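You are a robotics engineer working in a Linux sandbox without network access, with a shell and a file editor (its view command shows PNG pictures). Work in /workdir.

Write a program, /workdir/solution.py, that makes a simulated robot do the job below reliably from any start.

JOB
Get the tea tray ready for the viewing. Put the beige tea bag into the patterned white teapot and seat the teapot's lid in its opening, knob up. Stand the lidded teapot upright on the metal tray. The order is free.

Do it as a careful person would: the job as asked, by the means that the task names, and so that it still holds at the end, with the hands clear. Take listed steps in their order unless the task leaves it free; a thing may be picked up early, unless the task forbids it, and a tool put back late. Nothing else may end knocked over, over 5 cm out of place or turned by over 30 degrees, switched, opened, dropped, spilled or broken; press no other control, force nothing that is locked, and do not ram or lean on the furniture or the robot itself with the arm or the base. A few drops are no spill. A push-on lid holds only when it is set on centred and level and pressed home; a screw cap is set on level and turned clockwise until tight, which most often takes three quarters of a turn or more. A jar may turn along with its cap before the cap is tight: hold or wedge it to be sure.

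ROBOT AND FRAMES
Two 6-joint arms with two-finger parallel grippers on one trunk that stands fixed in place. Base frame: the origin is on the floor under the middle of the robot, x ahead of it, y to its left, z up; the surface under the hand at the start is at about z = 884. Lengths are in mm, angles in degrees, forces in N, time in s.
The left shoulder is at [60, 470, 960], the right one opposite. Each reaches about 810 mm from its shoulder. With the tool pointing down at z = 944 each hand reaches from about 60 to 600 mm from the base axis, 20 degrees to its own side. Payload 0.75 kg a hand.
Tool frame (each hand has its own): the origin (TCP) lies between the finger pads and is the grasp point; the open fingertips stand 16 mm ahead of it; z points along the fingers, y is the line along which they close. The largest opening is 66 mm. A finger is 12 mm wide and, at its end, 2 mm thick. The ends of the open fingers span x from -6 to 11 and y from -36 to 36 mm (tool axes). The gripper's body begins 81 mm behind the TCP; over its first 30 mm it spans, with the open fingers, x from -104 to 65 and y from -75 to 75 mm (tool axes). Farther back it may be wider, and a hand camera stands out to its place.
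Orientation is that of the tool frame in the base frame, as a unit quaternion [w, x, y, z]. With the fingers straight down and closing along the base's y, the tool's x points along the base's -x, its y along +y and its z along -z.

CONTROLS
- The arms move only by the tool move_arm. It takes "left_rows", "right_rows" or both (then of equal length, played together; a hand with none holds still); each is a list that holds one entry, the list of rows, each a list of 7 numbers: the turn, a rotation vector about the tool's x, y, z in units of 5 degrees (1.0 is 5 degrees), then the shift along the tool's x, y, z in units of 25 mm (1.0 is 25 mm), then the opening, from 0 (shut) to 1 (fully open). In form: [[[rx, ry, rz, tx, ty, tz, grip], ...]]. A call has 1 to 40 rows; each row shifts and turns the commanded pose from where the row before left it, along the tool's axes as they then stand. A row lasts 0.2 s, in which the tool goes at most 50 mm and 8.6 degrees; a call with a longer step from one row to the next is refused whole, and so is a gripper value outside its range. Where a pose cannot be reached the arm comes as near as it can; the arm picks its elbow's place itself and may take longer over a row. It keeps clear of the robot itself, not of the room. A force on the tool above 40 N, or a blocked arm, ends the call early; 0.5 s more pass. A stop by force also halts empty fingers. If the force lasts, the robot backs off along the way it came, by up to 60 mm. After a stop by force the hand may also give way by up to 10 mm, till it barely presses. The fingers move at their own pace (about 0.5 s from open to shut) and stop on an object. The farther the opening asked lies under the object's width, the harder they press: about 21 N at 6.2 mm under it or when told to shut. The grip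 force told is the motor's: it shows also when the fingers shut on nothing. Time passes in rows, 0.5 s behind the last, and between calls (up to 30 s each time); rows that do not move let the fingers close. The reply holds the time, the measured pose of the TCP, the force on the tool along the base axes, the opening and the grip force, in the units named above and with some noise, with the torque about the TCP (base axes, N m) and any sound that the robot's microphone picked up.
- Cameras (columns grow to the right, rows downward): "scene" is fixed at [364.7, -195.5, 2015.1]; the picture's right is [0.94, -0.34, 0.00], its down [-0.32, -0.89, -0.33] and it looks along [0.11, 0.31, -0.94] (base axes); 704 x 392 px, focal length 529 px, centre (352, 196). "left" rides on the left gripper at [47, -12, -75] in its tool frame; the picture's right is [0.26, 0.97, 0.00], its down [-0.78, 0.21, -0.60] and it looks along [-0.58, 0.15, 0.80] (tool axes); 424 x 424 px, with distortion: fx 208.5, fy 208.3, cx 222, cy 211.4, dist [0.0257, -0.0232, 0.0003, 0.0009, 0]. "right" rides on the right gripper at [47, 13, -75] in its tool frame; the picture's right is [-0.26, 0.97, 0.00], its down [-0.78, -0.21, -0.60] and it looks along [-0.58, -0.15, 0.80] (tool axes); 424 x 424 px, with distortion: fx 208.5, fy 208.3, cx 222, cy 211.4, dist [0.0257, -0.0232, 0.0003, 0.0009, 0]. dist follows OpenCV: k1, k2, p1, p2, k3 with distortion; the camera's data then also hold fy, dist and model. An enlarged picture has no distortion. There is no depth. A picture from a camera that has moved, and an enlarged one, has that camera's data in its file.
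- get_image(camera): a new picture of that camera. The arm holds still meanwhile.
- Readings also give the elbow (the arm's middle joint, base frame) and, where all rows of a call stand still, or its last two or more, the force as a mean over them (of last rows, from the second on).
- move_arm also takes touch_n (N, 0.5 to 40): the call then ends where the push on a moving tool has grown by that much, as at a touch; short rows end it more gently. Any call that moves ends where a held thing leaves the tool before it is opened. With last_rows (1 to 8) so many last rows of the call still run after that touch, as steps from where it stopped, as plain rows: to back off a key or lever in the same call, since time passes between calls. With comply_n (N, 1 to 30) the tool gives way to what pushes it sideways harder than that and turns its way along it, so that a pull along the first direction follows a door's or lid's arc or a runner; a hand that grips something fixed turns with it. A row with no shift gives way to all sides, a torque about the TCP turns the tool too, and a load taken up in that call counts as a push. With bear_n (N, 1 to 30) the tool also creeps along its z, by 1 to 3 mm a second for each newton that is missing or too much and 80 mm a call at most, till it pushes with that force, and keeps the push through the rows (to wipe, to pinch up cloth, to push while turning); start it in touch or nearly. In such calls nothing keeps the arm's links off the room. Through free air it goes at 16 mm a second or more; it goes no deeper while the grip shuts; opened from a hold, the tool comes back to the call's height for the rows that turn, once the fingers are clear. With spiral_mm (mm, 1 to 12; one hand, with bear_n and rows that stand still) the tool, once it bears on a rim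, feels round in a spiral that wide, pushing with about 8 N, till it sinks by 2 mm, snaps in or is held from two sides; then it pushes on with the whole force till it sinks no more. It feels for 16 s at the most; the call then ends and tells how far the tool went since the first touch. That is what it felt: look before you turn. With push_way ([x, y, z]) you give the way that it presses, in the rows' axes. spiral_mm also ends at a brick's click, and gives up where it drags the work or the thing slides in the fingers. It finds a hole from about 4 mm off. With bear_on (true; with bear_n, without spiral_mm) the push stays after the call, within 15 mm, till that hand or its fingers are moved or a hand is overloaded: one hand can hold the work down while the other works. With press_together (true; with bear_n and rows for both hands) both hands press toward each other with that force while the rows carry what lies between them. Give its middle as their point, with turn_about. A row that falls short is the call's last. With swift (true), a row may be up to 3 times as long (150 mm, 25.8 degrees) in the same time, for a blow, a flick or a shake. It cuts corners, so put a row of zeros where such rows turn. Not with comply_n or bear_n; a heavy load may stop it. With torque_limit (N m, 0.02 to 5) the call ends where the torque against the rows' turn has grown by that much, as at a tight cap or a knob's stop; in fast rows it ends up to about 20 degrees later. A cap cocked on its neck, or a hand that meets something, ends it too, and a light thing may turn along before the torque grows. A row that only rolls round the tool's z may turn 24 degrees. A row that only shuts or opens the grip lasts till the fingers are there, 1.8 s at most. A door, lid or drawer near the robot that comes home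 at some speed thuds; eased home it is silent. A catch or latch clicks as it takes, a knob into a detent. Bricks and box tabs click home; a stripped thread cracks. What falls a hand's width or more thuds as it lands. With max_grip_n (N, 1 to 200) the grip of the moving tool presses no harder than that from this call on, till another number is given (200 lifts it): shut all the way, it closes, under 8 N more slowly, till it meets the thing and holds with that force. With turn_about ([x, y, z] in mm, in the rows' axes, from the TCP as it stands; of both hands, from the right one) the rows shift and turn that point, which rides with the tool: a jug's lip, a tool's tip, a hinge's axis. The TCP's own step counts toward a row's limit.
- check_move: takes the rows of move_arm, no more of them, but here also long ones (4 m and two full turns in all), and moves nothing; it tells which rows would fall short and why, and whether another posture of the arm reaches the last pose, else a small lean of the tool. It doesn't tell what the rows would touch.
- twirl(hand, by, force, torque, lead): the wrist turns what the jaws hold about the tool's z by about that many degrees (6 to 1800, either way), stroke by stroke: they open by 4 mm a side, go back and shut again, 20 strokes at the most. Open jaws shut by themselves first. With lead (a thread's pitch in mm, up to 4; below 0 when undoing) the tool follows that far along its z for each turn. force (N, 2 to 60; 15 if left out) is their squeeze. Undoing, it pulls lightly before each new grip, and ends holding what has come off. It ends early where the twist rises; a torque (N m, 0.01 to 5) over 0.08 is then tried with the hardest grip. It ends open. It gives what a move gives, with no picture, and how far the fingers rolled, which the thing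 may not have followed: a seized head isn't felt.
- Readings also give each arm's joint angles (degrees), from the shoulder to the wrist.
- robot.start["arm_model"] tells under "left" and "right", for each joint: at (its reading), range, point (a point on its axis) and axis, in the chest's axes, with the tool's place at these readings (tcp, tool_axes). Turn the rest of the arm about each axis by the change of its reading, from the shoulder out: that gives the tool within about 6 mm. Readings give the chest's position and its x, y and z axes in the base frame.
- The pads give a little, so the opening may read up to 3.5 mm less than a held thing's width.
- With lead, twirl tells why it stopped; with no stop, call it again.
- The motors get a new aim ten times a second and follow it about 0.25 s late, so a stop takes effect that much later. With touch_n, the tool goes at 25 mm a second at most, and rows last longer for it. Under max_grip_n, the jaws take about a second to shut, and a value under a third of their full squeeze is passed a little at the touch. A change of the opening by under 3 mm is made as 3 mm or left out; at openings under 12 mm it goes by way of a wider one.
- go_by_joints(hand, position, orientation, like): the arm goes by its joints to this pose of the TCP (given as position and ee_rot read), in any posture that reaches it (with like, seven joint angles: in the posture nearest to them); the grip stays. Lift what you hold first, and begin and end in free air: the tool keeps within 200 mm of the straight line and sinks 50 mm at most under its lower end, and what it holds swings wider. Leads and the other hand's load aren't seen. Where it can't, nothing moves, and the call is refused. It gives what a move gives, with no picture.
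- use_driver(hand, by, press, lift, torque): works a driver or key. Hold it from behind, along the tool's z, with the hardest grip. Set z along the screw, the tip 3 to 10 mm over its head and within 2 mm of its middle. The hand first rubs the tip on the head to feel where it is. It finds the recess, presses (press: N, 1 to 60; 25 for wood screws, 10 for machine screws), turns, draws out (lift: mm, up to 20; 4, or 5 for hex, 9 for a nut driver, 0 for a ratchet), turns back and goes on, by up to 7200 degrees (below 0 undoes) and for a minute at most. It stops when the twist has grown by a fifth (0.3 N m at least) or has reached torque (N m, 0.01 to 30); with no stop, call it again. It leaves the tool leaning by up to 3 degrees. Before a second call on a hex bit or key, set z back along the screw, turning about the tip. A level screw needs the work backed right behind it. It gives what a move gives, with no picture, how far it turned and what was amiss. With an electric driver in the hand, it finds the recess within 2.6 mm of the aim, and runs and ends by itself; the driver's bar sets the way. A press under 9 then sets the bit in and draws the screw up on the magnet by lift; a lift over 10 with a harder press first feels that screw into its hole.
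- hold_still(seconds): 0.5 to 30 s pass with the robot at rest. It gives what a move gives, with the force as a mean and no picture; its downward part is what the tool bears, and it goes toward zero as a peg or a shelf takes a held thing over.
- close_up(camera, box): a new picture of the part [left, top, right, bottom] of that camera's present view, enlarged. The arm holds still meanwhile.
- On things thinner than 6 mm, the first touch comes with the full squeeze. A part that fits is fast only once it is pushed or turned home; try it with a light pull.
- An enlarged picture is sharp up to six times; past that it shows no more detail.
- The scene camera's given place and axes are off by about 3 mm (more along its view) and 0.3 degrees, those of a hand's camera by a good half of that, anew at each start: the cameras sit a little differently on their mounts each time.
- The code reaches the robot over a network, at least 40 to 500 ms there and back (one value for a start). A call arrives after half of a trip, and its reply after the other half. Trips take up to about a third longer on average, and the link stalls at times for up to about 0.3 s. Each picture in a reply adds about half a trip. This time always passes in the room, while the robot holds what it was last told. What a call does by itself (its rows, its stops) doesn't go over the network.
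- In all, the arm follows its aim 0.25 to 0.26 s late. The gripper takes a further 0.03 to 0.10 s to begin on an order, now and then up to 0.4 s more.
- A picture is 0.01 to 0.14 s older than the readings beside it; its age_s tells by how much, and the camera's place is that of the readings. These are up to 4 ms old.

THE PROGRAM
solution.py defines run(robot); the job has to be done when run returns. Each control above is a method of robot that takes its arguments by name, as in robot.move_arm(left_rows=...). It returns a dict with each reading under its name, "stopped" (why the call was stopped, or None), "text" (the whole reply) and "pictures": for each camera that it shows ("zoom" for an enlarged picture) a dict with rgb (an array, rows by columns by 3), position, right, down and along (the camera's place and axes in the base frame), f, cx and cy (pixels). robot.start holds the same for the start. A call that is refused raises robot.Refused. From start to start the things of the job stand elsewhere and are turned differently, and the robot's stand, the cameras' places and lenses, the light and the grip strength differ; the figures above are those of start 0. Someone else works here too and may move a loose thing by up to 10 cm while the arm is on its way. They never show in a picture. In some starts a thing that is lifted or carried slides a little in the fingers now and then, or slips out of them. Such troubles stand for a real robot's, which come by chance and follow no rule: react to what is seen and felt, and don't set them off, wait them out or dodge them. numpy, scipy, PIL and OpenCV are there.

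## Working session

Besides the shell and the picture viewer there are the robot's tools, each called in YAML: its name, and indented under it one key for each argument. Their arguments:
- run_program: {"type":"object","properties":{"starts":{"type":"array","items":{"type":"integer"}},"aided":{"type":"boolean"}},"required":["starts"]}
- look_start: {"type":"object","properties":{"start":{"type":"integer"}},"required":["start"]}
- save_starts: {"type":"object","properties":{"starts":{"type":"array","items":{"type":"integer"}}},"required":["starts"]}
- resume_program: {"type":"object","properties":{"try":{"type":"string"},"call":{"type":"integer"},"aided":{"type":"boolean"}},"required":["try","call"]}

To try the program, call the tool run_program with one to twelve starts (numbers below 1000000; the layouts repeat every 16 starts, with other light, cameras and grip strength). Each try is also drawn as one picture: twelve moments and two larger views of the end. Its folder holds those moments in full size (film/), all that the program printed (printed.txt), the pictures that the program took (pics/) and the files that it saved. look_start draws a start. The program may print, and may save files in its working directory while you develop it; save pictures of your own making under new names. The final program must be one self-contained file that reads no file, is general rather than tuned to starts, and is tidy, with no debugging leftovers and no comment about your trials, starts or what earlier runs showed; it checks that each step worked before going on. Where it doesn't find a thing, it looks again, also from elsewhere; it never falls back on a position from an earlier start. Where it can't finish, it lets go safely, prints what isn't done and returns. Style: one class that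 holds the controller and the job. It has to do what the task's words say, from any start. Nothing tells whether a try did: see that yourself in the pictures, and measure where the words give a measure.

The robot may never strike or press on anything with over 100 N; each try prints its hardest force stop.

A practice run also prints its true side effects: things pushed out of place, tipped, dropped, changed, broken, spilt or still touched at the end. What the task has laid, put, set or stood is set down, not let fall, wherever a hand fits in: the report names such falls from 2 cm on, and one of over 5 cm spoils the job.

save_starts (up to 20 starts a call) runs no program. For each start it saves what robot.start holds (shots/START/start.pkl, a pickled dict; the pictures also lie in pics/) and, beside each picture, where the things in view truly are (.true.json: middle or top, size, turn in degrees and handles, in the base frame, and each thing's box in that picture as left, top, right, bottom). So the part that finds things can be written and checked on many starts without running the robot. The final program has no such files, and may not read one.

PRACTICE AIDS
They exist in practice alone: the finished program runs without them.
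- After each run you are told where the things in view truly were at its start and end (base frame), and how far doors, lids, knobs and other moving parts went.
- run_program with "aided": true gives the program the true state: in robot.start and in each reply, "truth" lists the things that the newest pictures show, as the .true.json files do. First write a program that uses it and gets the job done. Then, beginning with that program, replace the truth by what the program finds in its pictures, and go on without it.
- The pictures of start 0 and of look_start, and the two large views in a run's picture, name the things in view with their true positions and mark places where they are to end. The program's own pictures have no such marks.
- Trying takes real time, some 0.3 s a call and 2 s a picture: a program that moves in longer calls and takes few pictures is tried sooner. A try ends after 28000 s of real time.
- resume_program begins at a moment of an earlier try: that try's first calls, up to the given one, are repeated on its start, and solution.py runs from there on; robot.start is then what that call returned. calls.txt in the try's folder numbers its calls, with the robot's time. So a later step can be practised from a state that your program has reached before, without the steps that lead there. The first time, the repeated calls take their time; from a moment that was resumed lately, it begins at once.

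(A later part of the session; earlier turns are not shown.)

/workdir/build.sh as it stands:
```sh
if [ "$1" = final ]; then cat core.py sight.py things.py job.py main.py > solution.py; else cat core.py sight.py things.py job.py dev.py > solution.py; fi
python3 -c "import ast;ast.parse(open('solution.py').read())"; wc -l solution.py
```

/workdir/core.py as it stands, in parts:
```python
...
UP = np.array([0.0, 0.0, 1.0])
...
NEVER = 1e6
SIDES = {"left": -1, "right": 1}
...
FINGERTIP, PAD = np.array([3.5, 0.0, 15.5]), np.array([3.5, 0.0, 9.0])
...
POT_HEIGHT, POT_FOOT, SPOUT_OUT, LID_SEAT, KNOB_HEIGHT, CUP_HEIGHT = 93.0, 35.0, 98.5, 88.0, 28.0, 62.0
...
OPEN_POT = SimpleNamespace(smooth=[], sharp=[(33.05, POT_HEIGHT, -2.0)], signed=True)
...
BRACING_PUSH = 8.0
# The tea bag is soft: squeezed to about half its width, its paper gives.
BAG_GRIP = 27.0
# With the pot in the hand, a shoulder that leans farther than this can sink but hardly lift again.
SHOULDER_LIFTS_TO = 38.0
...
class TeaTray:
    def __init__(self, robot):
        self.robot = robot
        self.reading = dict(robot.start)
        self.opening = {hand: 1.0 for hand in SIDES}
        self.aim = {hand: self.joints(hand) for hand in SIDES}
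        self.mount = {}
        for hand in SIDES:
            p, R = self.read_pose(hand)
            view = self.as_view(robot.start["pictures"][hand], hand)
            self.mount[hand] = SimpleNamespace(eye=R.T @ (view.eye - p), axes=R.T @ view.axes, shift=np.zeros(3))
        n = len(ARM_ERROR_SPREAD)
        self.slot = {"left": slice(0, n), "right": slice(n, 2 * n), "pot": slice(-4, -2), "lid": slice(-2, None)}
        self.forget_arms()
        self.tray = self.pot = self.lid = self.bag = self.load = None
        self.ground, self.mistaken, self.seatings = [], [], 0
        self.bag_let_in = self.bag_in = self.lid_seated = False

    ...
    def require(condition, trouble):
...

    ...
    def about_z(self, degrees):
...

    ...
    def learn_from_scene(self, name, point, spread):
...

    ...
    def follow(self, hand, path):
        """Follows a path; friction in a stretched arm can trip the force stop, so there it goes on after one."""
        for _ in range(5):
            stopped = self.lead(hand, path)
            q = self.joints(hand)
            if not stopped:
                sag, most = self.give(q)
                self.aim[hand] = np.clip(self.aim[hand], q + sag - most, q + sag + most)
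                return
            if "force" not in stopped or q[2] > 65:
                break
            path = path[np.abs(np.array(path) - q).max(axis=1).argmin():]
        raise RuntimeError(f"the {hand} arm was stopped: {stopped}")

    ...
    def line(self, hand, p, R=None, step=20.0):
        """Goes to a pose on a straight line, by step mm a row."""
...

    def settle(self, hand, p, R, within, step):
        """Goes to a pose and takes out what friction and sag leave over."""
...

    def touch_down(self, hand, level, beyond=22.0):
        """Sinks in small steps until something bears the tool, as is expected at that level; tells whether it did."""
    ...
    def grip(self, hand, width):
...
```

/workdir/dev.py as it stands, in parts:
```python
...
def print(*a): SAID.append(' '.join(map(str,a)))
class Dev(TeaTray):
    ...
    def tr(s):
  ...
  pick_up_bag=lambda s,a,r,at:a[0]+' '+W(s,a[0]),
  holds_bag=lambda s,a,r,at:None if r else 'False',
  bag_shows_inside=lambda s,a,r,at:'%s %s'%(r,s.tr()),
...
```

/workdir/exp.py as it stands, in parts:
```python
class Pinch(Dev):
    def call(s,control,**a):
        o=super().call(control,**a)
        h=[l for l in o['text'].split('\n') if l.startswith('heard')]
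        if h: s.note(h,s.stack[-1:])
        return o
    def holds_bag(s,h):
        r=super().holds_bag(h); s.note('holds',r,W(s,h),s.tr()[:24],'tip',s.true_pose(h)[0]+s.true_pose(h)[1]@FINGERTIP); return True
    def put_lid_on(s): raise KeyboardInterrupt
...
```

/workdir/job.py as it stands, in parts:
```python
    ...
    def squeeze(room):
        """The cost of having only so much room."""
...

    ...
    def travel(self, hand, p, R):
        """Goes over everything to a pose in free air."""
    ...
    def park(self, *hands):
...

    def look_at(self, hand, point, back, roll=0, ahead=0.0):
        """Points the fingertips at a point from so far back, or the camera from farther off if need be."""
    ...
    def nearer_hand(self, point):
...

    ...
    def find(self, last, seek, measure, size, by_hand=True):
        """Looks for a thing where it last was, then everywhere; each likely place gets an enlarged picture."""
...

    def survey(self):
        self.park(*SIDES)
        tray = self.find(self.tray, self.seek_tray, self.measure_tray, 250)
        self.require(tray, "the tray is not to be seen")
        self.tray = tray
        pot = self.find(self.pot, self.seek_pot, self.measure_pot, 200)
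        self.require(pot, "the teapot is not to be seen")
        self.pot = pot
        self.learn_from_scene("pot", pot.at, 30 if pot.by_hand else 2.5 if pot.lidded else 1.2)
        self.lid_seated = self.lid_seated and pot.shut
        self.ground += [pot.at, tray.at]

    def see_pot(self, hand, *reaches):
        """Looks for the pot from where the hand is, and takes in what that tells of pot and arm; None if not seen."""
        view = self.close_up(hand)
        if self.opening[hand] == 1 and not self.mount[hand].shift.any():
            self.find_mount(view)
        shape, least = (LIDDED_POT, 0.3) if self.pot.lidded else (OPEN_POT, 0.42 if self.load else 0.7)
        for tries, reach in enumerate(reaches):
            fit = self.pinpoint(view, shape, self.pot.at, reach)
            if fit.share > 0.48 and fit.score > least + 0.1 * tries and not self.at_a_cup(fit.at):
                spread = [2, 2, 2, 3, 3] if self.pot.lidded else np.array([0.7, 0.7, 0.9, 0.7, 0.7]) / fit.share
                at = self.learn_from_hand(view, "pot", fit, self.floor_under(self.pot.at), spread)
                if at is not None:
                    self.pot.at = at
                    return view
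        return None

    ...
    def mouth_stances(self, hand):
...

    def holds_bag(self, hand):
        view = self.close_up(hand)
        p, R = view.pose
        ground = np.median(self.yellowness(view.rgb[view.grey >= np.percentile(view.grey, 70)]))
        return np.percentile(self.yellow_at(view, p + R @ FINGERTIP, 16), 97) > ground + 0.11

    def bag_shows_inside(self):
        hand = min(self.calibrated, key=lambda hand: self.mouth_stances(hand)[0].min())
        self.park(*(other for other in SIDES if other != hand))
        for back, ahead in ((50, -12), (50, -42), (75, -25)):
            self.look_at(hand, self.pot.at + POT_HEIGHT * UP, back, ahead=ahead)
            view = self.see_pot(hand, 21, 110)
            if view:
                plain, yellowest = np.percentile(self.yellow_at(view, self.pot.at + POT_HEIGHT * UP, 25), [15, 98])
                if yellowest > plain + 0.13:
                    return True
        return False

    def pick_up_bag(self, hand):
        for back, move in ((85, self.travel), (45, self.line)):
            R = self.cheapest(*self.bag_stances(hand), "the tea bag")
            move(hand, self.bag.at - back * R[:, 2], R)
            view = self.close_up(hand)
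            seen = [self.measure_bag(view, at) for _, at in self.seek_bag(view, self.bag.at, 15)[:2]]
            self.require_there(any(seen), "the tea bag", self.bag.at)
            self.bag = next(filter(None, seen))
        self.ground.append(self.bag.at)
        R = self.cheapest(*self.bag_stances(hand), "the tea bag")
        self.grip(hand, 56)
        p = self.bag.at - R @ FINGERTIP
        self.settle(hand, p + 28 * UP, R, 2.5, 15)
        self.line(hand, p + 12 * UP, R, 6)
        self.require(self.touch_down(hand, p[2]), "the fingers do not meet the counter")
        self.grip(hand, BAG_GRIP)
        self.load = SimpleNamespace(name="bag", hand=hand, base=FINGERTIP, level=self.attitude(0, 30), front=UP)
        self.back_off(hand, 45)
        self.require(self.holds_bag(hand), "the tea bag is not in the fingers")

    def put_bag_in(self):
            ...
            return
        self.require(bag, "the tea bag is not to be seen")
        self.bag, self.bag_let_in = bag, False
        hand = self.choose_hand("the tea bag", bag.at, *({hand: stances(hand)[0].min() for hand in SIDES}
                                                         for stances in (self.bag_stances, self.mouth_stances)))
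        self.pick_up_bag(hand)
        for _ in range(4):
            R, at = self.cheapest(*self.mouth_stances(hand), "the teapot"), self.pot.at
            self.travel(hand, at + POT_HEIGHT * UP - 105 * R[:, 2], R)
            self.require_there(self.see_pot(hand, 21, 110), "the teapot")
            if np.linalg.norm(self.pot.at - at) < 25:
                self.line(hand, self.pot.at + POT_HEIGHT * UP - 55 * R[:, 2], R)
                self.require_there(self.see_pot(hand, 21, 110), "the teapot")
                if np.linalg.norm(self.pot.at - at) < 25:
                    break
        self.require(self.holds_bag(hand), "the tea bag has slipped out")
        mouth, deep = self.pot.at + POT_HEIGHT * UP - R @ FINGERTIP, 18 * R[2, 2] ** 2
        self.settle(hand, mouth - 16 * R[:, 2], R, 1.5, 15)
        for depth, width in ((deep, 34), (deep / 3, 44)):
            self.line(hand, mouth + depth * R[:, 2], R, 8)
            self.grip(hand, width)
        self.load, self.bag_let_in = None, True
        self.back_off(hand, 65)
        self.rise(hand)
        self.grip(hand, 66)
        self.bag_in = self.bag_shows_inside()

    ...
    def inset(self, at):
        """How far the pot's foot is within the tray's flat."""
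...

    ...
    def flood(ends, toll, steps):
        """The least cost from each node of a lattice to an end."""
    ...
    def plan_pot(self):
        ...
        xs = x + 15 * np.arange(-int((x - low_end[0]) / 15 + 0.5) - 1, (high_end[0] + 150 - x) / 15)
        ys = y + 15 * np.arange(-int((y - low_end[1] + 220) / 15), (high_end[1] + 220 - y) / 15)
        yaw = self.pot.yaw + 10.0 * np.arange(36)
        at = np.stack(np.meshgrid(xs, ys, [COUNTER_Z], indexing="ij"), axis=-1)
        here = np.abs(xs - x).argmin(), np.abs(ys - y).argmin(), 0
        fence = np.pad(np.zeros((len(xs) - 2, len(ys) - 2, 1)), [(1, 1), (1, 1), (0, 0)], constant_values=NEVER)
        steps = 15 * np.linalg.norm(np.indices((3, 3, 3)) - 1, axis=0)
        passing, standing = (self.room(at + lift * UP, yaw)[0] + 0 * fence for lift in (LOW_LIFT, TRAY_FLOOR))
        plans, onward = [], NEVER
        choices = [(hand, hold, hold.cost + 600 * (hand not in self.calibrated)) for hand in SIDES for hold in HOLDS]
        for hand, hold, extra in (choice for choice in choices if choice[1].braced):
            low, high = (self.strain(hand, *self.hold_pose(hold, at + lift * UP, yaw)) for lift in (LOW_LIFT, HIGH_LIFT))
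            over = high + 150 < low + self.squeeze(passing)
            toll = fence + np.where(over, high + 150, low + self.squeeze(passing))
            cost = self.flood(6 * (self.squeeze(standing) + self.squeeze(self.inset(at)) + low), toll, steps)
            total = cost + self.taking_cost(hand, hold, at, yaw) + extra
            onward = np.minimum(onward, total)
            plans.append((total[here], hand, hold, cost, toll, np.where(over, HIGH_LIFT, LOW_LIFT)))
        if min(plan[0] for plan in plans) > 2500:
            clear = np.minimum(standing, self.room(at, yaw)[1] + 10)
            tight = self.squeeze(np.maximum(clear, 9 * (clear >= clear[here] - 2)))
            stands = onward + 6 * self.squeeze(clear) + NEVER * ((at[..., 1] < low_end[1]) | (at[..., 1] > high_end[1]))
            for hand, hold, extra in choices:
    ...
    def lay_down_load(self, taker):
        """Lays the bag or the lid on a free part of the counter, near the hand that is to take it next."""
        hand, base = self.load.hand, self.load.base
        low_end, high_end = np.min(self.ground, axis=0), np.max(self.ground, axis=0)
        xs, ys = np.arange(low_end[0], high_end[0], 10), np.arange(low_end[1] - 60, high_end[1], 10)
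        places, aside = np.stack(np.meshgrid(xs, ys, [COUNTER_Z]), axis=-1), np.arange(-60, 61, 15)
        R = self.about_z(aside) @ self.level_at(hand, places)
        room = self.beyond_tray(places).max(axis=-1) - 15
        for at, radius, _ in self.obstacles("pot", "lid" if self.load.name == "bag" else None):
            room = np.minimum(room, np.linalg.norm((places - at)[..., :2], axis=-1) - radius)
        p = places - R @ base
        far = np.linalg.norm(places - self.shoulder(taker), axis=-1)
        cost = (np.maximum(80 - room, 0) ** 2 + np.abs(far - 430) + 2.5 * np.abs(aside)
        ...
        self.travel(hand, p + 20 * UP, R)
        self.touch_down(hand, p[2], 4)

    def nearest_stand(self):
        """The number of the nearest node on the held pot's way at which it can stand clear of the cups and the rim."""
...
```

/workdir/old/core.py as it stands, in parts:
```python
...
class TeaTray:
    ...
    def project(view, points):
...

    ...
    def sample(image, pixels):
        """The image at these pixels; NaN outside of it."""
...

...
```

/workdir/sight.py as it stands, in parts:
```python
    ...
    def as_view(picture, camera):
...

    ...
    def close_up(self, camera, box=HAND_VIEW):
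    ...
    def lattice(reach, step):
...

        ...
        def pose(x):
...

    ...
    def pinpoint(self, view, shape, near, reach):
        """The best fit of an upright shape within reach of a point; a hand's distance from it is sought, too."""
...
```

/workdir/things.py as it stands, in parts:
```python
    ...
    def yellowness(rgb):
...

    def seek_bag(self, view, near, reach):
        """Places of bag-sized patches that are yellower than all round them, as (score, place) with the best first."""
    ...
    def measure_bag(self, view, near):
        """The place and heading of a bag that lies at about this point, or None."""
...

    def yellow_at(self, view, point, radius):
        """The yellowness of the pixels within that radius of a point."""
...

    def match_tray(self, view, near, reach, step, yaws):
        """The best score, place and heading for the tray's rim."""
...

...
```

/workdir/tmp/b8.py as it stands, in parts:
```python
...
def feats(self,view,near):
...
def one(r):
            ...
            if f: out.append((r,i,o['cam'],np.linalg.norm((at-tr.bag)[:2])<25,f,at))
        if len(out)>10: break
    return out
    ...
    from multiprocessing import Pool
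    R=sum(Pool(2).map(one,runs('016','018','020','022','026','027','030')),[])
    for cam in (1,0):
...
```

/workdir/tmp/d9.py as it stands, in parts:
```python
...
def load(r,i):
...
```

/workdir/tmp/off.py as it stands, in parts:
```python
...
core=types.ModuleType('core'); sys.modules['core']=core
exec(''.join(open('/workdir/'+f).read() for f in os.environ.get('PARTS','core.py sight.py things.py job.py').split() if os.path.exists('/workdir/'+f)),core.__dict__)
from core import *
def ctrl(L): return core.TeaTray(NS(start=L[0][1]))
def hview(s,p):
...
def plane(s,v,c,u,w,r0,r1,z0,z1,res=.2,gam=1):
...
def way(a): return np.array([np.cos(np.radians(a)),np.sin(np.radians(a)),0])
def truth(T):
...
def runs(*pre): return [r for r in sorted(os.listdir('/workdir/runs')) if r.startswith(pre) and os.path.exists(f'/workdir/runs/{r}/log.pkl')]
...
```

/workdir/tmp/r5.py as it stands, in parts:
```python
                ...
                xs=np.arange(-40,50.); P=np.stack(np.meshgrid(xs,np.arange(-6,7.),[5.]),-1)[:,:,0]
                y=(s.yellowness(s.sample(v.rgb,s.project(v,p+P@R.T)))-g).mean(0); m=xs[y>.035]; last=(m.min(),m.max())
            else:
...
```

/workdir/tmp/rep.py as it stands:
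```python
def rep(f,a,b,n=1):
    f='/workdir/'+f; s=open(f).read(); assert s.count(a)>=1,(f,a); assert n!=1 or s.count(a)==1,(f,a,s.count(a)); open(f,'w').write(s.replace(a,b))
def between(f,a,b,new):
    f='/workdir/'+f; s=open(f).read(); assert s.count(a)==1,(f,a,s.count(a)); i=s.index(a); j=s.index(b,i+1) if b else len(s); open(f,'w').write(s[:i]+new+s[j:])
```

```bash
cd /workdir/tmp && python3 - <<'E'
s=open('r5.py').read()
s=s.replace("            else:\n","            elif last and L[i-1][1]['tag']=='see_pot':\n").replace("last=(m.min(),m.max())","last=(int(m.min()),int(m.max()))")
open('r5.py','w').write(s)
E
python3 r5.py 033; python3 -c "
import pickle;L=pickle.load(open('/workdir/runs/033_start129/log.pkl','rb'));print(L[55][1]['stopped']); print([(L[i][1]['right_grip_width'],L[i][1]['right_grip_force']) for i in (53,54,55,56)])"
```

```text
128 63 l centre [-1. -7.  2.] corner x [-24. -15.  13.  20.] seen (-23, 7) -8.0
129 111 r centre [5. 0. 7.] corner x [-15. -14.  25.  25.] seen (-18, 24) 3.0
130 66 r centre [ 0. -8. 10.] corner x [-21. -21.  19.  20.] seen (-20, 24) 2.0
131 85 r centre [ 8. -2.  0.] corner x [-9. -8. 25. 27.] seen (-22, 19) -1.5
132 134 l centre [ 2. -4.  6.] corner x [-13.  -9.  21.  23.] seen (-20, 11) -4.5
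133 64 r centre [2. 4. 6.] corner x [-19. -18.  21.  22.] seen (-23, 22) -0.5
134 123 l centre [-9.  0.  8.] corner x [-30. -19.   9.  13.] seen (-17, 12) -2.5
135 110 r centre [14. -2.  7.] corner x [-8. -6. 32. 33.] seen (-40, 24) -8.0
stopped in row 1 (right hand): the held thing left the tool; the commanded pose is now the measured one
[(56.0, 0.5), (27.3, 5.7), (25.5, 0.4), (25.5, 0.1)]
```

```bash
cd /workdir/tmp && python3 - <<'E'
from rep import *
between('things.py','    def yellow_at(','    def match_tray(','''    def colours_on(self, view, middle, radius, plane=np.eye(3)):
        """The colours that the view shows on a disc."""
        disc = self.lattice(radius, 1.0)
        rgb = self.sample(cv2.GaussianBlur(view.rgb, (0, 0), 1.5), self.project(view, middle + disc @ plane.T))
        return rgb[(np.linalg.norm(disc, axis=-1) < radius) & np.isfinite(rgb[..., 0])]

    def beige_in_mouth(self, view, at):
        rgb = self.colours_on(view, at + POT_HEIGHT * UP, 30) + 5
        red, blue = rgb[:, 0], rgb[:, 2]
        return bool(np.percentile(red - np.percentile(red / blue, 30) * blue, 98) > 0.25 * (np.median(rgb) + 15))

''')
between('job.py','    def holds_bag(','    def pick_up_bag(','''    def holds_bag(self, hand):
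        view = self.close_up(hand)
        p, R = view.pose
        ground = np.median(self.yellowness(view.rgb[view.grey >= np.percentile(view.grey, 70)]))
        return np.median(self.yellowness(self.colours_on(view, p + R @ (PAD - [6, 0, 0]), 6, R))) > ground + 0.03

    def bag_shows_inside(self):
        self.park(*SIDES)
        view = self.view("scene", self.pot.at + POT_HEIGHT * UP, 100)
        fit = self.pinpoint(view, OPEN_POT, self.pot.at, 12)
        if fit.score > 0.8 and self.beige_in_mouth(view, fit.at):
            return True
        for hand in sorted(self.calibrated, key=lambda hand: self.mouth_stances(hand)[0].min()):
            if self.mouth_stances(hand)[0].min() < NEVER:
                for roll in (0, 60, -60):
                    self.look_at(hand, self.pot.at + POT_HEIGHT * UP, 50, roll, -20)
                    view = self.see_pot(hand, 21, 110)
                    if view and self.beige_in_mouth(view, self.pot.at):
                        return True
                self.park(hand)
        return False

''')
rep('job.py','''        self.grip(hand, BAG_GRIP)
''','''        self.grip(hand, self.bag_grip)
''')
rep('job.py','''        self.require(self.holds_bag(hand), "the tea bag is not in the fingers")
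''','''        self.require_bag(hand)
''')
rep('job.py','''        self.require(self.holds_bag(hand), "the tea bag has slipped out")
''','''        self.require_bag(hand)
''')
rep('job.py','''    def bag_shows_inside(self):
''','''    def require_bag(self, hand):
        """Checks that the bag is held; if it is not, the next pinch is to be a tighter one."""
        if not self.holds_bag(hand):
            self.bag_grip = max(self.bag_grip - 4, 16)
            raise RuntimeError("the tea bag is not in the fingers")

    def bag_shows_inside(self):
''')
rep('job.py','''            self.travel(hand, at + POT_HEIGHT * UP - 105 * R[:, 2], R)
''','''            self.travel(hand, at + POT_HEIGHT * UP - R @ [20, 0, 105], R)
''')
rep('job.py','''self.line(hand, self.pot.at + POT_HEIGHT * UP - 55 * R[:, 2], R)''','''self.line(hand, self.pot.at + POT_HEIGHT * UP - R @ [28, 0, 60], R)''')
rep('job.py','''        self.settle(hand, mouth - 16 * R[:, 2], R, 1.5, 15)
''','''        self.line(hand, mouth - 36 * R[:, 2], R)
        self.settle(hand, mouth - 18 * R[:, 2], R, 1.5, 10)
''')
rep('job.py','((deep, 34), (deep / 3, 44))','((deep, 35), (deep / 3, 45))')
rep('job.py','''        self.touch_down(hand, p[2], 4)
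''','''        self.touch_down(hand, p[2], 4)
        self.grip(hand, 56 if self.load.name == "bag" else 36)
''')
rep('core.py','''# The tea bag is soft: squeezed to about half its width, its paper gives.
BAG_GRIP = 27.0
''','''# The tea bag is held lightly, so that its paper only bows.
BAG_GRIP = 28.0
''')
rep('core.py','''self.ground, self.mistaken, self.seatings = [], [], 0''','''self.ground, self.mistaken, self.seatings, self.bag_grip = [], [], 0, BAG_GRIP''')
rep('core.py','''        """Follows a path; friction in a stretched arm can trip the force stop, so there it goes on after one."""''','''        """Follows a path, past false alarms: friction in a stretched arm reads as force, and the soft bag as no hold."""''')
rep('core.py','''            if "force" not in stopped or q[2] > 65:
                break
''','''            if not (q[2] < 65 if "force" in stopped else "held" in stopped and self.load and self.load.name == "bag"):
                break
''')
E
sed -i "s/runs('016','018','020','022','026','027','030')/runs('020','022','026','027','030','031','033')/; s/if len(out)>10: break/if len(out)>14: break/" b8.py; time python3 b8.py
```

```text
64
[[ 0.04  0.    0.69  1.01 21.9  34.53]
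 [ 0.06  0.    0.73  1.01 32.49 34.69]
 [ 0.07  0.    1.01  1.03 37.   43.  ]
 [ 0.16  0.2   1.04  1.22 38.   43.62]
 [ 0.18  0.2   1.05  1.27 38.01 44.  ]]
135
[[ 0.05  0.    0.63  1.   25.87 32.34]
 [ 0.06  0.    0.81  1.01 32.45 36.68]
 [ 0.07  0.    1.    1.02 37.   42.  ]
 [ 0.18  0.    1.04  1.06 40.99 46.  ]
 [ 0.2   0.26  1.05  1.15 43.32 49.  ]]
('030_start121', 41, 'scene') [ 0.23  0.53  0.71  1.09 37.   47.  ] [ 793. -442.  885.]
('030_start121', 62, 'scene') [ 0.24  0.53  0.71  1.08 38.   47.  ] [ 795. -438.  885.]
('030_start121', 68, 'scene') [ 0.24  0.53  0.71  1.09 38.   47.  ] [ 795. -438.  885.]
('030_start121', 74, 'scene') [ 0.24  0.52  0.68  1.12 37.   47.  ] [ 793. -442.  885.]
('030_start121', 80, 'scene') [ 0.24  0.52  0.68  1.11 37.   47.  ] [ 793. -442.  885.]
('030_start121', 86, 'scene') [ 0.24  0.53  0.7   1.09 38.   47.  ] [ 793. -439.  885.]
('030_start121', 92, 'scene') [ 0.24  0.53  0.71  1.08 38.   47.  ] [ 795. -438.  885.]
('030_start121', 98, 'scene') [ 0.24  0.53  0.71  1.08 38.   47.  ] [ 795. -438.  885.]
('031_start121', 120, 'scene') [ 0.23  0.53  0.7   1.09 38.   47.  ] [ 793. -442.  885.]
real	0m5.552s
user	0m6.569s
sys	0m3.609s
```

```bash
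cd /workdir/tmp && python3 - <<'E'
from b8 import *
L=pickle.load(open('/workdir/runs/031_start121/log.pkl','rb')); s=ctrl(L)
for i in range(150,len(L)):
    k,o=L[i]
    if k!='pic' or o['tag']!='find': continue
    p=dict(list(o['pictures'].values())[0],o=o,cam=o['cam']); v=hview(s,p)
    if p['f']<(2500 if o['cam']=='scene' else 300): continue
    px=np.array(v.grey.shape[::-1])/2; ray=v.axes@np.r_[(px-v.centre)/v.f,1]; near=v.eye+ray*(893-v.eye[2])/ray[2]; near[2]=885
    f=feats(s,v,near)
    if f: print(i,o['cam'],near.round(),np.round(f,2))
E
python3 v.py 031_start121 156,195,205,206 330
```

```text
159 scene [ 346. -125.  885.] [ 0.11  0.14  0.73  1.09 35.31 37.23]
168 scene [ 349. -127.  885.] [ 0.12  0.2   0.73  1.04 33.31 34.85]
171 scene [ 349. -127.  885.] [ 0.12  0.2   0.73  1.04 33.31 34.85]
182 right [ 343. -132.  885.] [ 0.12  0.15  0.77  1.02 33.99 37.57]
186 right [ 344. -132.  885.] [ 0.12  0.19  0.73  1.03 33.94 37.71]
190 right [ 326. -138.  885.] [ 0.1   0.    0.93  1.18 35.78 39.35]
191 right [ 347. -129.  885.] [ 0.12  0.11  0.78  1.03 34.88 37.12]
264 scene [ 346. -125.  885.] [ 0.11  0.13  0.74  1.09 35.31 37.54]
273 scene [ 349. -127.  885.] [ 0.12  0.2   0.73  1.04 33.31 34.85]
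276 scene [ 349. -127.  885.] [ 0.12  0.2   0.74  1.04 33.31 34.85]
310 left [ 330. -103.  885.] [ 0.07  0.    0.8   1.77 43.32 45.64]
410 scene [ 347. -127.  885.] [ 0.12  0.19  0.75  1.05 33.22 34.8 ]
419 scene [ 349. -127.  885.] [ 0.12  0.2   0.73  1.04 33.31 34.85]
422 scene [ 349. -127.  885.] [ 0.12  0.2   0.73  1.04 33.31 34.85]
434 left [233. 459. 885.] [ 0.09  0.03  0.6   2.2  16.15 61.95]
457 left [ 331. -103.  885.] [ 0.06  0.    0.8   1.96 43.61 46.7 ]
512 scene [ 334. -122.  885.] [ 0.07  0.    0.85  1.69 40.24 42.79]
567 scene [ 343. -123.  885.] [ 0.11  0.    0.88  1.16 38.22 39.8 ]
624 scene [ 344. -123.  885.] [ 0.11  0.    0.88  1.14 38.1  39.73]
627 scene [ 347. -127.  885.] [ 0.12  0.19  0.74  1.05 33.61 34.8 ]
636 scene [ 349. -127.  885.] [ 0.12  0.2   0.73  1.04 33.31 34.85]
639 scene [ 349. -127.  885.] [ 0.12  0.2   0.73  1.04 33.31 34.85]
649 right [ 343. -128.  885.] [ 0.12  0.13  0.78  1.05 34.25 37.58]
650 right [ 343. -133.  885.] [ 0.12  0.16  0.77  1.02 33.99 37.12]
```

View /workdir/tmp/v.png

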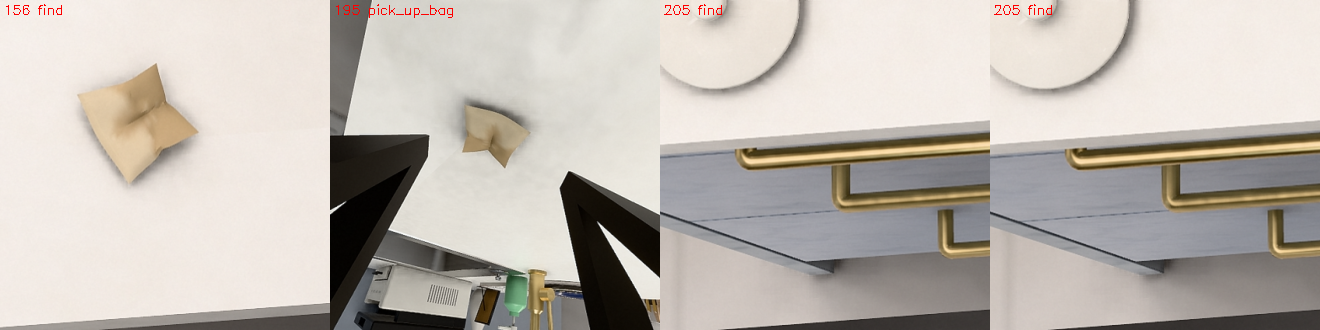

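```bash
cd /workdir/tmp && cat > r6.py <<'E'
from off import *
def one(r):
    L=pickle.load(open(f'/workdir/runs/{r}/log.pkl','rb')); s=ctrl(L); out=[]
    for i,(k,o) in enumerate(L):
        if k!='pic' or any(n not in o['T'] for n in ('tea bag','teapot','tea tray')): continue
        p=dict(list(o['pictures'].values())[0],o=o,cam=o['cam']); T=o['T']; tr=truth(T)
        if o['tag']=='find':
            if p['f']<(2500 if o['cam']=='scene' else 300): continue
            v=hview(s,p); px=np.array(v.grey.shape[::-1])/2; ray=v.axes@np.r_[(px-v.centre)/v.f,1]; near=v.eye+ray*(885-v.eye[2])/ray[2]; c=[near]
        elif o['tag']=='pick_up_bag':
            v=hview(s,p); near=tr.bag
            s.pot=NS(at=tr.pot); s.tray=NS(at=tr.tray,yaw=tr.tray_yaw,cups=tr.cups); c=[at for _,at in s.seek_bag(v,near,15)[:2]]
            if np.linalg.norm(v.pose[0][:2]-near[:2])>70: continue
        else: continue
        f=next(filter(None,[s.measure_bag(v,at) for at in c]),None)
        true=np.linalg.norm((near-tr.bag)[:2])<(14 if o['tag']=='find' else 1) and T['tea bag']['centre'][2]<896
        if true or (f and np.linalg.norm((f.at-tr.bag)[:2])>30): out.append((r[:3]+r[9:],i,o['cam'][0],bool(true),bool(f),near.round()[:2].tolist(),f and round(float(np.linalg.norm((f.at-tr.bag)[:2])))))
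    return out
if __name__=='__main__':
    from multiprocessing import Pool
    R=sum(Pool(2).map(one,runs('018','020','022','026','027','030','031','033')),[])
    print('true',sum(x[3] for x in R),'missed',[x[:3] for x in R if x[3] and not x[4]][:14],sum(x[3] and not x[4] for x in R)); print('false',[x for x in R if not x[3]][:8],sum(not x[3] for x in R))
    print(np.percentile([x[6] for x in R if x[3] and x[4]],[50,90,99,100]))
E
python3 r6.py; python3 - <<'E'
from rep import *
between('things.py','''        level = np.median(yellow[42:59, 42:59])''','''            return SimpleNamespace(at=near + [x - 50''','''        level = np.median(yellow[42:59, 42:59])
        tinted = np.uint8(yellow > min(0.6 * level, 0.045))
        patches = cv2.connectedComponents(cv2.morphologyEx(tinted, cv2.MORPH_OPEN, np.ones((7, 7))))[1]
        if not (0.035 < level < 0.3 and patches[50, 50]):
            return None
        patch, grey = np.uint8(patches == patches[50, 50]), np.nan_to_num(rgb.mean(axis=-1))
        round_it = cv2.dilate(patch, np.ones((21, 21))) > cv2.dilate(patch, np.ones((9, 9)))
        (x, y), sides, yaw = cv2.minAreaRect(cv2.findNonZero(patch))
        if (min(sides) > 20 and 26 < max(sides) < 62 and np.mean(tinted[round_it]) < 0.15
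                and np.mean(grey[round_it] > np.median(grey[patch > 0])) > 0.7):
''')
E
python3 r6.py
```

```text
true 248 missed [('031121', 159, 's'), ('031121', 168, 's'), ('031121', 171, 's'), ('031121', 186, 'r'), ('031121', 195, 'l'), ('031121', 264, 's'), ('031121', 273, 's'), ('031121', 276, 's'), ('031121', 314, 'l'), ('031121', 410, 's'), ('031121', 419, 's'), ('031121', 422, 's'), ('031121', 461, 'l'), ('031121', 515, 'l')] 20
false [('031121', 166, 's', False, True, [199.0, 360.0], 487), ('031121', 224, 's', False, True, [199.0, 360.0], 487), ('031121', 232, 's', False, True, [203.0, 360.0], 487), ('031121', 271, 's', False, True, [199.0, 360.0], 487), ('031121', 371, 's', False, True, [199.0, 360.0], 487), ('031121', 379, 's', False, True, [199.0, 360.0], 487), ('031121', 417, 's', False, True, [199.0, 360.0], 487), ('031121', 478, 's', False, True, [199.0, 360.0], 487)] 12
[ 5.    9.   13.73 16.  ]
true 248 missed [] 0
false [] 0
[ 5.    9.   13.53 16.  ]
```

```bash
cd /workdir/tmp && cat > r7.py <<'E'
from off import *
import re
n=0
for r in runs('018','020','022','026','027','030'):
    L=pickle.load(open(f'/workdir/runs/{r}/log.pkl','rb')); s=ctrl(L); T=L[-1][1].get('T',{})
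    if 'tea tray' not in T or T['teapot']['centre'][2]<935: continue
    tr=truth(T); v=s.as_view(L[0][1]['pictures']['scene'],'scene'); size=np.array(v.grey.shape[::-1])
    def margin(P): u=s.project(v,P); return np.minimum(u,size-u).min(axis=-1)*np.linalg.norm(P-v.eye,axis=-1)/v.f
    G=tr.tray+s.lattice(130,10.)[6:-6]@s.about_z(tr.tray_yaw).T+93*UP
    m=margin(tr.pot+93*UP),margin(tr.pot+93*UP-98.5*way(tr.yaw))
    N=open(f'/workdir/runs/{r}/notes.txt').read()
    if min(m[0]-50,m[1]-10)<40: print(r,np.round(m),'tray seen %.2f'%np.mean(margin(G)>50),'NONE' if 'measure_pot NONE' in N[N.rfind('plan_pot'):] else '')
    n+=1
print(n)
E
python3 r7.py; cd ..; grep -h -A1 plan_pot runs/030*/notes.txt runs/027*/notes.txt | grep see_pot | cut -c1-60 | awk '{print $4,$5,$6}' | tr '\n' '|'
```

```text
018_start2 [69. 38.] tray seen 1.00 
022_start2 [111.  33.] tray seen 1.00 
030_start114 [-48. -19.] tray seen 0.67 NONE
46
True 0.52/0.62 t4|True 0.49/0.61 t3|True 0.58/0.61 t2|True 0.59/0.59 t3|True 0.59/0.67 t0|True 0.55/0.55 t2|True 0.49/0.52 t3|True 0.36/0.49 t4|True 0.64/0.54 t1|True 0.43/0.59 t2|True 0.46/0.69 t1|True 0.52/0.57 t3|True 0.42/0.52 t4|True 0.59/0.51 t2|True 0.54/0.61 t2|True 0.48/0.51 t2|True 0.43/0.65 t3|True 0.58/0.62 t5|True 0.50/0.61 t1|True 0.55/0.58 t2|True 0.63/0.69 t2|True 0.63/0.52 t1|True 0.56/0.63 t2|True 0.43/0.55 t2|True 0.36/0.55 t1|True 0.56/0.66 t4|
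```

```bash
cd /workdir/tmp && python3 - <<'E'
from rep import *
between('job.py','    def survey(self):','    def see_pot(','''    def in_scene(self, at, yaw):
        """Whether the scene camera shows the pot's body and spout when it stands at these places."""
        view = self.as_view(self.robot.start["pictures"]["scene"], "scene")
        half = np.array(view.grey.shape[::-1]) / 2
        body, spout = (np.abs(self.project(view, at + POT_HEIGHT * UP - out * self.way(yaw)) - half) for out in (0, SPOUT_OUT))
        return np.all((body < half - 24) & (spout < half - 6), axis=-1)

    def pot_stands_out_of_scene(self):
        """Whether the pot was left where the scene camera does not show it, and a hand still finds it there."""
        if not self.pot or self.in_scene(self.pot.at, self.pot.yaw):
            return False
        hand = self.nearer_hand(self.pot.at)
        self.look_at(hand, self.pot.at + POT_HEIGHT * UP, 80, ahead=-10)
        there = self.see_pot(hand, 21)
        self.park(hand)
        return bool(there)

    def survey(self):
        self.park(*SIDES)
        tray = self.find(self.tray, self.seek_tray, self.measure_tray, 250)
        self.require(tray, "the tray is not to be seen")
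        self.tray = tray
        if not self.pot_stands_out_of_scene():
            pot = self.find(self.pot, self.seek_pot, self.measure_pot, 200)
            self.require(pot, "the teapot is not to be seen")
            self.pot = pot
            self.learn_from_scene("pot", pot.at, 30 if pot.by_hand else 2.5 if pot.lidded else 1.2)
            self.lid_seated = self.lid_seated and pot.shut
        self.ground += [self.pot.at, tray.at]

''')
rep('job.py','''        plans, onward = [], NEVER
''','''        ends = 6 * (self.squeeze(standing) + self.squeeze(self.inset(at))) + 300 * ~self.in_scene(at, yaw)
        plans, onward = [], NEVER
''')
rep('job.py','''self.flood(6 * (self.squeeze(standing) + self.squeeze(self.inset(at)) + low), toll, steps)''','''self.flood(ends + 6 * low, toll, steps)''')
rep('dev.py','''  holds_bag=lambda''','''  pot_stands_out_of_scene=lambda s,a,r,at:r or None,
  holds_bag=lambda''')
rep('dev.py','''        return o
    def note''','''        h=[l for l in o['text'].split('\\n') if l.startswith('heard')]
        if h: s.note('  ',h[0],s.stack[-1:])
        return o
    def note''')
E
cd .. && sh build.sh
```

```text
1537 solution.py
```

run_program:
  starts: [136,137,138,139,140,141,142,143,144,145,146,114]
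  aided: true

```text
start 136: the program ran to its end; ended at 305 s after 212 calls; force stops 0; side effects: none; picture: runs/034_start136/film.png
truly, at the start (base frame, mm): tea bag middle [350.0, -20.0, 890.0]; teapot middle [328.0, 147.0, 932.0], turned 90.0 degrees; teapot lid middle [309.0, 354.0, 901.0], turned -166.0 degrees; tea tray top [562.0, 139.0, 889.0], turned -74.0 degrees; teacup middle [449.0, 246.0, 920.0], turned -74.0 degrees; teacup middle [492.0, 76.0, 920.0], turned -74.0 degrees; tea tray middle [562.0, 139.0, 893.0], turned -74.0 degrees
truly, at the end (base frame, mm): tea bag middle [575.0, 224.0, 900.0]; teapot middle [584.0, 215.0, 936.0], turned 91.0 degrees; teapot lid middle [584.0, 217.0, 992.0], turned 160.0 degrees; tea tray top [562.0, 139.0, 889.0], turned -74.0 degrees
truly, parts that move: top island drawer slides from 0 (shut) to 424 (open) mm: 0 at the start, 0 to 0 on the way, 0 at the end; dishwasher door turns from 0 (shut) to 88 (open) degrees: -0 at the start, -0 to -0 on the way, -0 at the end
Done: th 1 troubles

start 137: the program ran to its end; ended at 296 s after 193 calls; force stops 0; side effects: none; picture: runs/034_start137/film.png
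truly, at the start (base frame, mm): tea bag middle [400.0, -70.0, 890.0]; teapot middle [328.0, 227.0, 932.0], turned -178.0 degrees; teapot lid middle [311.0, 465.0, 901.0], turned -163.0 degrees; tea tray top [626.0, 199.0, 889.0], turned -96.0 degrees; teacup middle [561.0, 340.0, 920.0], turned -96.0 degrees; teacup middle [537.0, 167.0, 920.0], turned -97.0 degrees
truly, at the end (base frame, mm): teapot middle [690.0, 307.0, 936.0], turned 110.0 degrees; teapot lid middle [689.0, 309.0, 992.0], turned 89.0 degrees; tea tray top [626.0, 199.0, 889.0], turned -96.0 degrees
truly, parts that move: top island drawer slides from 0 (shut) to 424 (open) mm: 0 at the start, 0 to 0 on the way, 0 at the end
Done: th 0 troubles

start 138: the program ran to its end; ended at 236 s after 174 calls; force stops 0; side effects: none; picture: runs/034_start138/film.png
truly, at the start (base frame, mm): tea bag middle [350.0, -70.0, 890.0]; teapot middle [292.0, 191.0, 932.0], turned -109.0 degrees; teapot lid middle [425.0, 526.0, 901.0], turned 168.0 degrees; tea tray top [562.0, 196.0, 889.0], turned 90.0 degrees; tea tray middle [562.0, 196.0, 893.0], turned 90.0 degrees; teacup middle [647.0, 238.0, 920.0], turned 90.0 degrees
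truly, at the end (base frame, mm): teapot middle [517.0, 91.0, 936.0], turned -119.0 degrees; teapot lid middle [518.0, 89.0, 992.0], turned 102.0 degrees; tea tray top [562.0, 196.0, 889.0], turned 90.0 degrees
Done: th 0 troubles

start 139: the program ran to its end; ended at 318 s after 218 calls; force stops 0; side effects: none; picture: runs/034_start139/film.png
truly, at the start (base frame, mm): tea bag middle [350.0, -20.0, 890.0]; teapot middle [335.0, 306.0, 932.0], turned -73.0 degrees; teapot lid middle [311.0, 542.0, 901.0], turned -29.0 degrees; tea tray top [627.0, 267.0, 889.0], turned -75.0 degrees; teacup middle [516.0, 376.0, 920.0], turned -75.0 degrees; teacup middle [556.0, 205.0, 920.0], turned -75.0 degrees
truly, at the end (base frame, mm): teapot middle [637.0, 340.0, 936.0], turned 106.0 degrees; teapot lid middle [636.0, 343.0, 992.0], turned 71.0 degrees; tea tray top [627.0, 267.0, 889.0], turned -75.0 degrees
truly, parts that move: top island drawer slides from 0 (shut) to 424 (open) mm: 0 at the start, 0 to 0 on the way, 0 at the end; dishwasher door turns from 0 (shut) to 88 (open) degrees: -0 at the start, -0 to -0 on the way, -0 at the end
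Done: th 1 troubles

start 140: the program ran to its end; ended at 335 s after 198 calls; force stops 0; side effects: none; picture: runs/034_start140/film.png
truly, at the start (base frame, mm): tea bag middle [400.0, -70.0, 890.0]; teapot middle [346.0, 139.0, 932.0], turned -146.0 degrees; teapot lid middle [341.0, 441.0, 901.0], turned -13.0 degrees; tea tray top [648.0, 58.0, 889.0], turned -109.0 degrees; teacup middle [614.0, 210.0, 920.0], turned -108.0 degrees
truly, at the end (base frame, mm): tea bag middle [636.0, -37.0, 901.0]; teapot middle [647.0, -48.0, 936.0], turned -147.0 degrees; teapot lid middle [644.0, -49.0, 992.0], turned -35.0 degrees; tea tray top [648.0, 58.0, 889.0], turned -109.0 degrees
truly, parts that move: top island drawer slides from 0 (shut) to 424 (open) mm: 0 at the start, 0 to 0 on the way, 0 at the end; tap lever turns from 0 (shut) to 50 (open) degrees: 0 at the start, 0 to 0 on the way, 0 at the end
Done: th 1 troubles

start 141: the program ran to its end; ended at 473 s after 312 calls; force stops 0; side effects: none; picture: runs/034_start141/film.png
truly, at the start (base frame, mm): tea bag middle [400.0, -20.0, 890.0]; teapot middle [430.0, 121.0, 932.0], turned 6.0 degrees; teapot lid middle [421.0, 416.0, 901.0], turned -78.0 degrees; tea tray top [713.0, 108.0, 889.0], turned 97.0 degrees
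truly, at the end (base frame, mm): tea bag middle [666.0, 193.0, 901.0]; teapot middle [667.0, 189.0, 936.0], turned 118.0 degrees; teapot lid middle [666.0, 193.0, 992.0], turned 72.0 degrees; tea tray top [713.0, 108.0, 889.0], turned 97.0 degrees
truly, parts that move: top island drawer slides from 0 (shut) to 424 (open) mm: 0 at the start, 0 to 0 on the way, 0 at the end; dishwasher door turns from 0 (shut) to 88 (open) degrees: -0 at the start, -0 to -0 on the way, -0 at the end; middle island drawer slides from 0 (shut) to 424 (open) mm: 0 at the start, 0 to 0 on the way, 0 at the end
Done: th 3 troubles

start 142: the program ran to its end; ended at 217 s after 175 calls; force stops 0; side effects: none; picture: runs/034_start142/film.png
truly, at the start (base frame, mm): tea bag middle [400.0, -20.0, 890.0]; teapot middle [351.0, 148.0, 932.0], turned 117.0 degrees; teapot lid middle [342.0, 452.0, 901.0], turned 125.0 degrees; tea tray top [653.0, 140.0, 889.0], turned 119.0 degrees
truly, at the end (base frame, mm): tea bag middle [592.0, 218.0, 905.0]; teapot middle [581.0, 191.0, 936.0], turned 118.0 degrees; teapot lid middle [580.0, 192.0, 992.0], turned 84.0 degrees; tea tray top [653.0, 140.0, 889.0], turned 119.0 degrees
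truly, parts that move: top island drawer slides from 0 (shut) to 424 (open) mm: 0 at the start, 0 to 0 on the way, 0 at the end; dishwasher door turns from 0 (shut) to 88 (open) degrees: -0 at the start, -0 to -0 on the way, -0 at the end
Done: th 0 troubles

start 143: the program ran to its end; ended at 296 s after 196 calls; force stops 0; side effects: none; picture: runs/034_start143/film.png
truly, at the start (base frame, mm): tea bag middle [350.0, -20.0, 890.0]; teapot middle [284.0, 145.0, 932.0], turned 127.0 degrees; teapot lid middle [328.0, 357.0, 901.0], turned -105.0 degrees; tea tray top [567.0, 111.0, 889.0], turned -87.0 degrees; teacup middle [481.0, 240.0, 920.0], turned -87.0 degrees; teacup middle [484.0, 66.0, 920.0], turned -88.0 degrees
truly, at the end (base frame, mm): teapot middle [596.0, 211.0, 936.0], turned 108.0 degrees; teapot lid middle [595.0, 213.0, 992.0], turned -161.0 degrees; tea tray top [567.0, 111.0, 889.0], turned -87.0 degrees
truly, parts that move: dishwasher program dial turns from 0 (shut) to 240 (open) degrees: 0 at the start, 0 to 0 on the way, 0 at the end
Done: th 0 troubles

start 144: the program ran to its end; ended at 279 s after 181 calls; force stops 0; side effects: none; picture: runs/034_start144/film.png
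truly, at the start (base frame, mm): tea bag middle [450.0, -20.0, 890.0]; teapot middle [440.0, 143.0, 932.0], turned 51.0 degrees; teapot lid middle [464.0, 381.0, 901.0], turned -86.0 degrees; tea tray top [707.0, 120.0, 889.0], turned 90.0 degrees
truly, at the end (base frame, mm): tea bag middle [649.0, 213.0, 901.0]; teapot middle [659.0, 203.0, 936.0], turned 117.0 degrees; teapot lid middle [656.0, 206.0, 992.0], turned -40.0 degrees; tea tray top [707.0, 120.0, 889.0], turned 90.0 degrees
truly, parts that move: dishwasher program dial turns from 0 (shut) to 240 (open) degrees: 0 at the start, 0 to 0 on the way, 0 at the end; top island drawer slides from 0 (shut) to 424 (open) mm: 0 at the start, 0 to 0 on the way, 0 at the end; middle island drawer slides from 0 (shut) to 424 (open) mm: 0 at the start, 0 to 0 on the way, 0 at the end
Done: th 1 troubles

start 145: the program ran to its end; ended at 633 s after 395 calls; force stops 0; side effects: none; picture: runs/034_start145/film.png
truly, at the start (base frame, mm): tea bag middle [400.0, -220.0, 890.0]; teapot middle [381.0, 41.0, 932.0], turned -79.0 degrees; teapot lid middle [439.0, 389.0, 901.0], turned 100.0 degrees; tea tray top [652.0, 83.0, 889.0], turned 79.0 degrees
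truly, at the end (base frame, mm): tea bag middle [394.0, 62.0, 890.0]; teapot middle [449.0, 14.0, 932.0], turned -82.0 degrees; teapot lid middle [439.0, 389.0, 901.0], turned 100.0 degrees; tea tray top [652.0, 83.0, 889.0], turned 79.0 degrees
truly, parts that move: top island drawer slides from 0 (shut) to 424 (open) mm: 0 at the start, 0 to 0 on the way, 0 at the end; dishwasher door turns from 0 (shut) to 88 (open) degrees: -0 at the start, -0 to -0 on the way, -0 at the end; dishwasher program dial turns from 0 (shut) to 240 (open) degrees: 0 at the start, 0 to 0 on the way, 0 at the end
Not done 15 troubles

start 146: the program ran to its end; ended at 316 s after 192 calls; force stops 0; side effects: none; picture: runs/034_start146/film.png
truly, at the start (base frame, mm): tea bag middle [450.0, -170.0, 890.0]; teapot middle [434.0, 64.0, 932.0], turned 72.0 degrees; teapot lid middle [419.0, 431.0, 901.0], turned -39.0 degrees; tea tray top [689.0, 216.0, 889.0], turned -92.0 degrees; teacup middle [603.0, 177.0, 920.0], turned -92.0 degrees; teacup middle [613.0, 352.0, 920.0], turned -92.0 degrees
truly, at the end (base frame, mm): tea bag middle [746.0, 332.0, 900.0]; teapot middle [751.0, 318.0, 936.0], turned 120.0 degrees; teapot lid middle [750.0, 322.0, 992.0], turned -31.0 degrees; tea tray top [689.0, 216.0, 889.0], turned -92.0 degrees
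truly, parts that move: top island drawer slides from 0 (shut) to 424 (open) mm: 0 at the start, 0 to 0 on the way, 0 at the end; dishwasher door turns from 0 (shut) to 88 (open) degrees: -0 at the start, -0 to -0 on the way, -0 at the end
Done: th 0 troubles

start 114: the program ran to its end; ended at 382 s after 278 calls; force stops 0; side effects: none; picture: runs/034_start114/film.png
truly, at the start (base frame, mm): tea bag middle [450.0, -170.0, 890.0]; teapot middle [434.0, 64.0, 932.0], turned 72.0 degrees; teapot lid middle [419.0, 431.0, 901.0], turned -39.0 degrees; tea tray top [689.0, 216.0, 889.0], turned -92.0 degrees; teacup middle [603.0, 177.0, 920.0], turned -92.0 degrees; teacup middle [613.0, 352.0, 920.0], turned -92.0 degrees
truly, at the end (base frame, mm): tea bag middle [764.0, 326.0, 901.0]; teapot middle [751.0, 323.0, 936.0], turned 122.0 degrees; teapot lid middle [748.0, 325.0, 992.0], turned -26.0 degrees; tea tray top [689.0, 216.0, 889.0], turned -92.0 degrees
truly, parts that move: top island drawer slides from 0 (shut) to 424 (open) mm: 0 at the start, 0 to 0 on the way, 0 at the end; dishwasher program dial turns from 0 (shut) to 240 (open) degrees: 0 at the start, 0 to 0 on the way, 0 at the end; dishwasher door turns from 0 (shut) to 88 (open) degrees: -0 at the start, -0 to -0 on the way, -0 at the end
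Done: th 3 troubles
```

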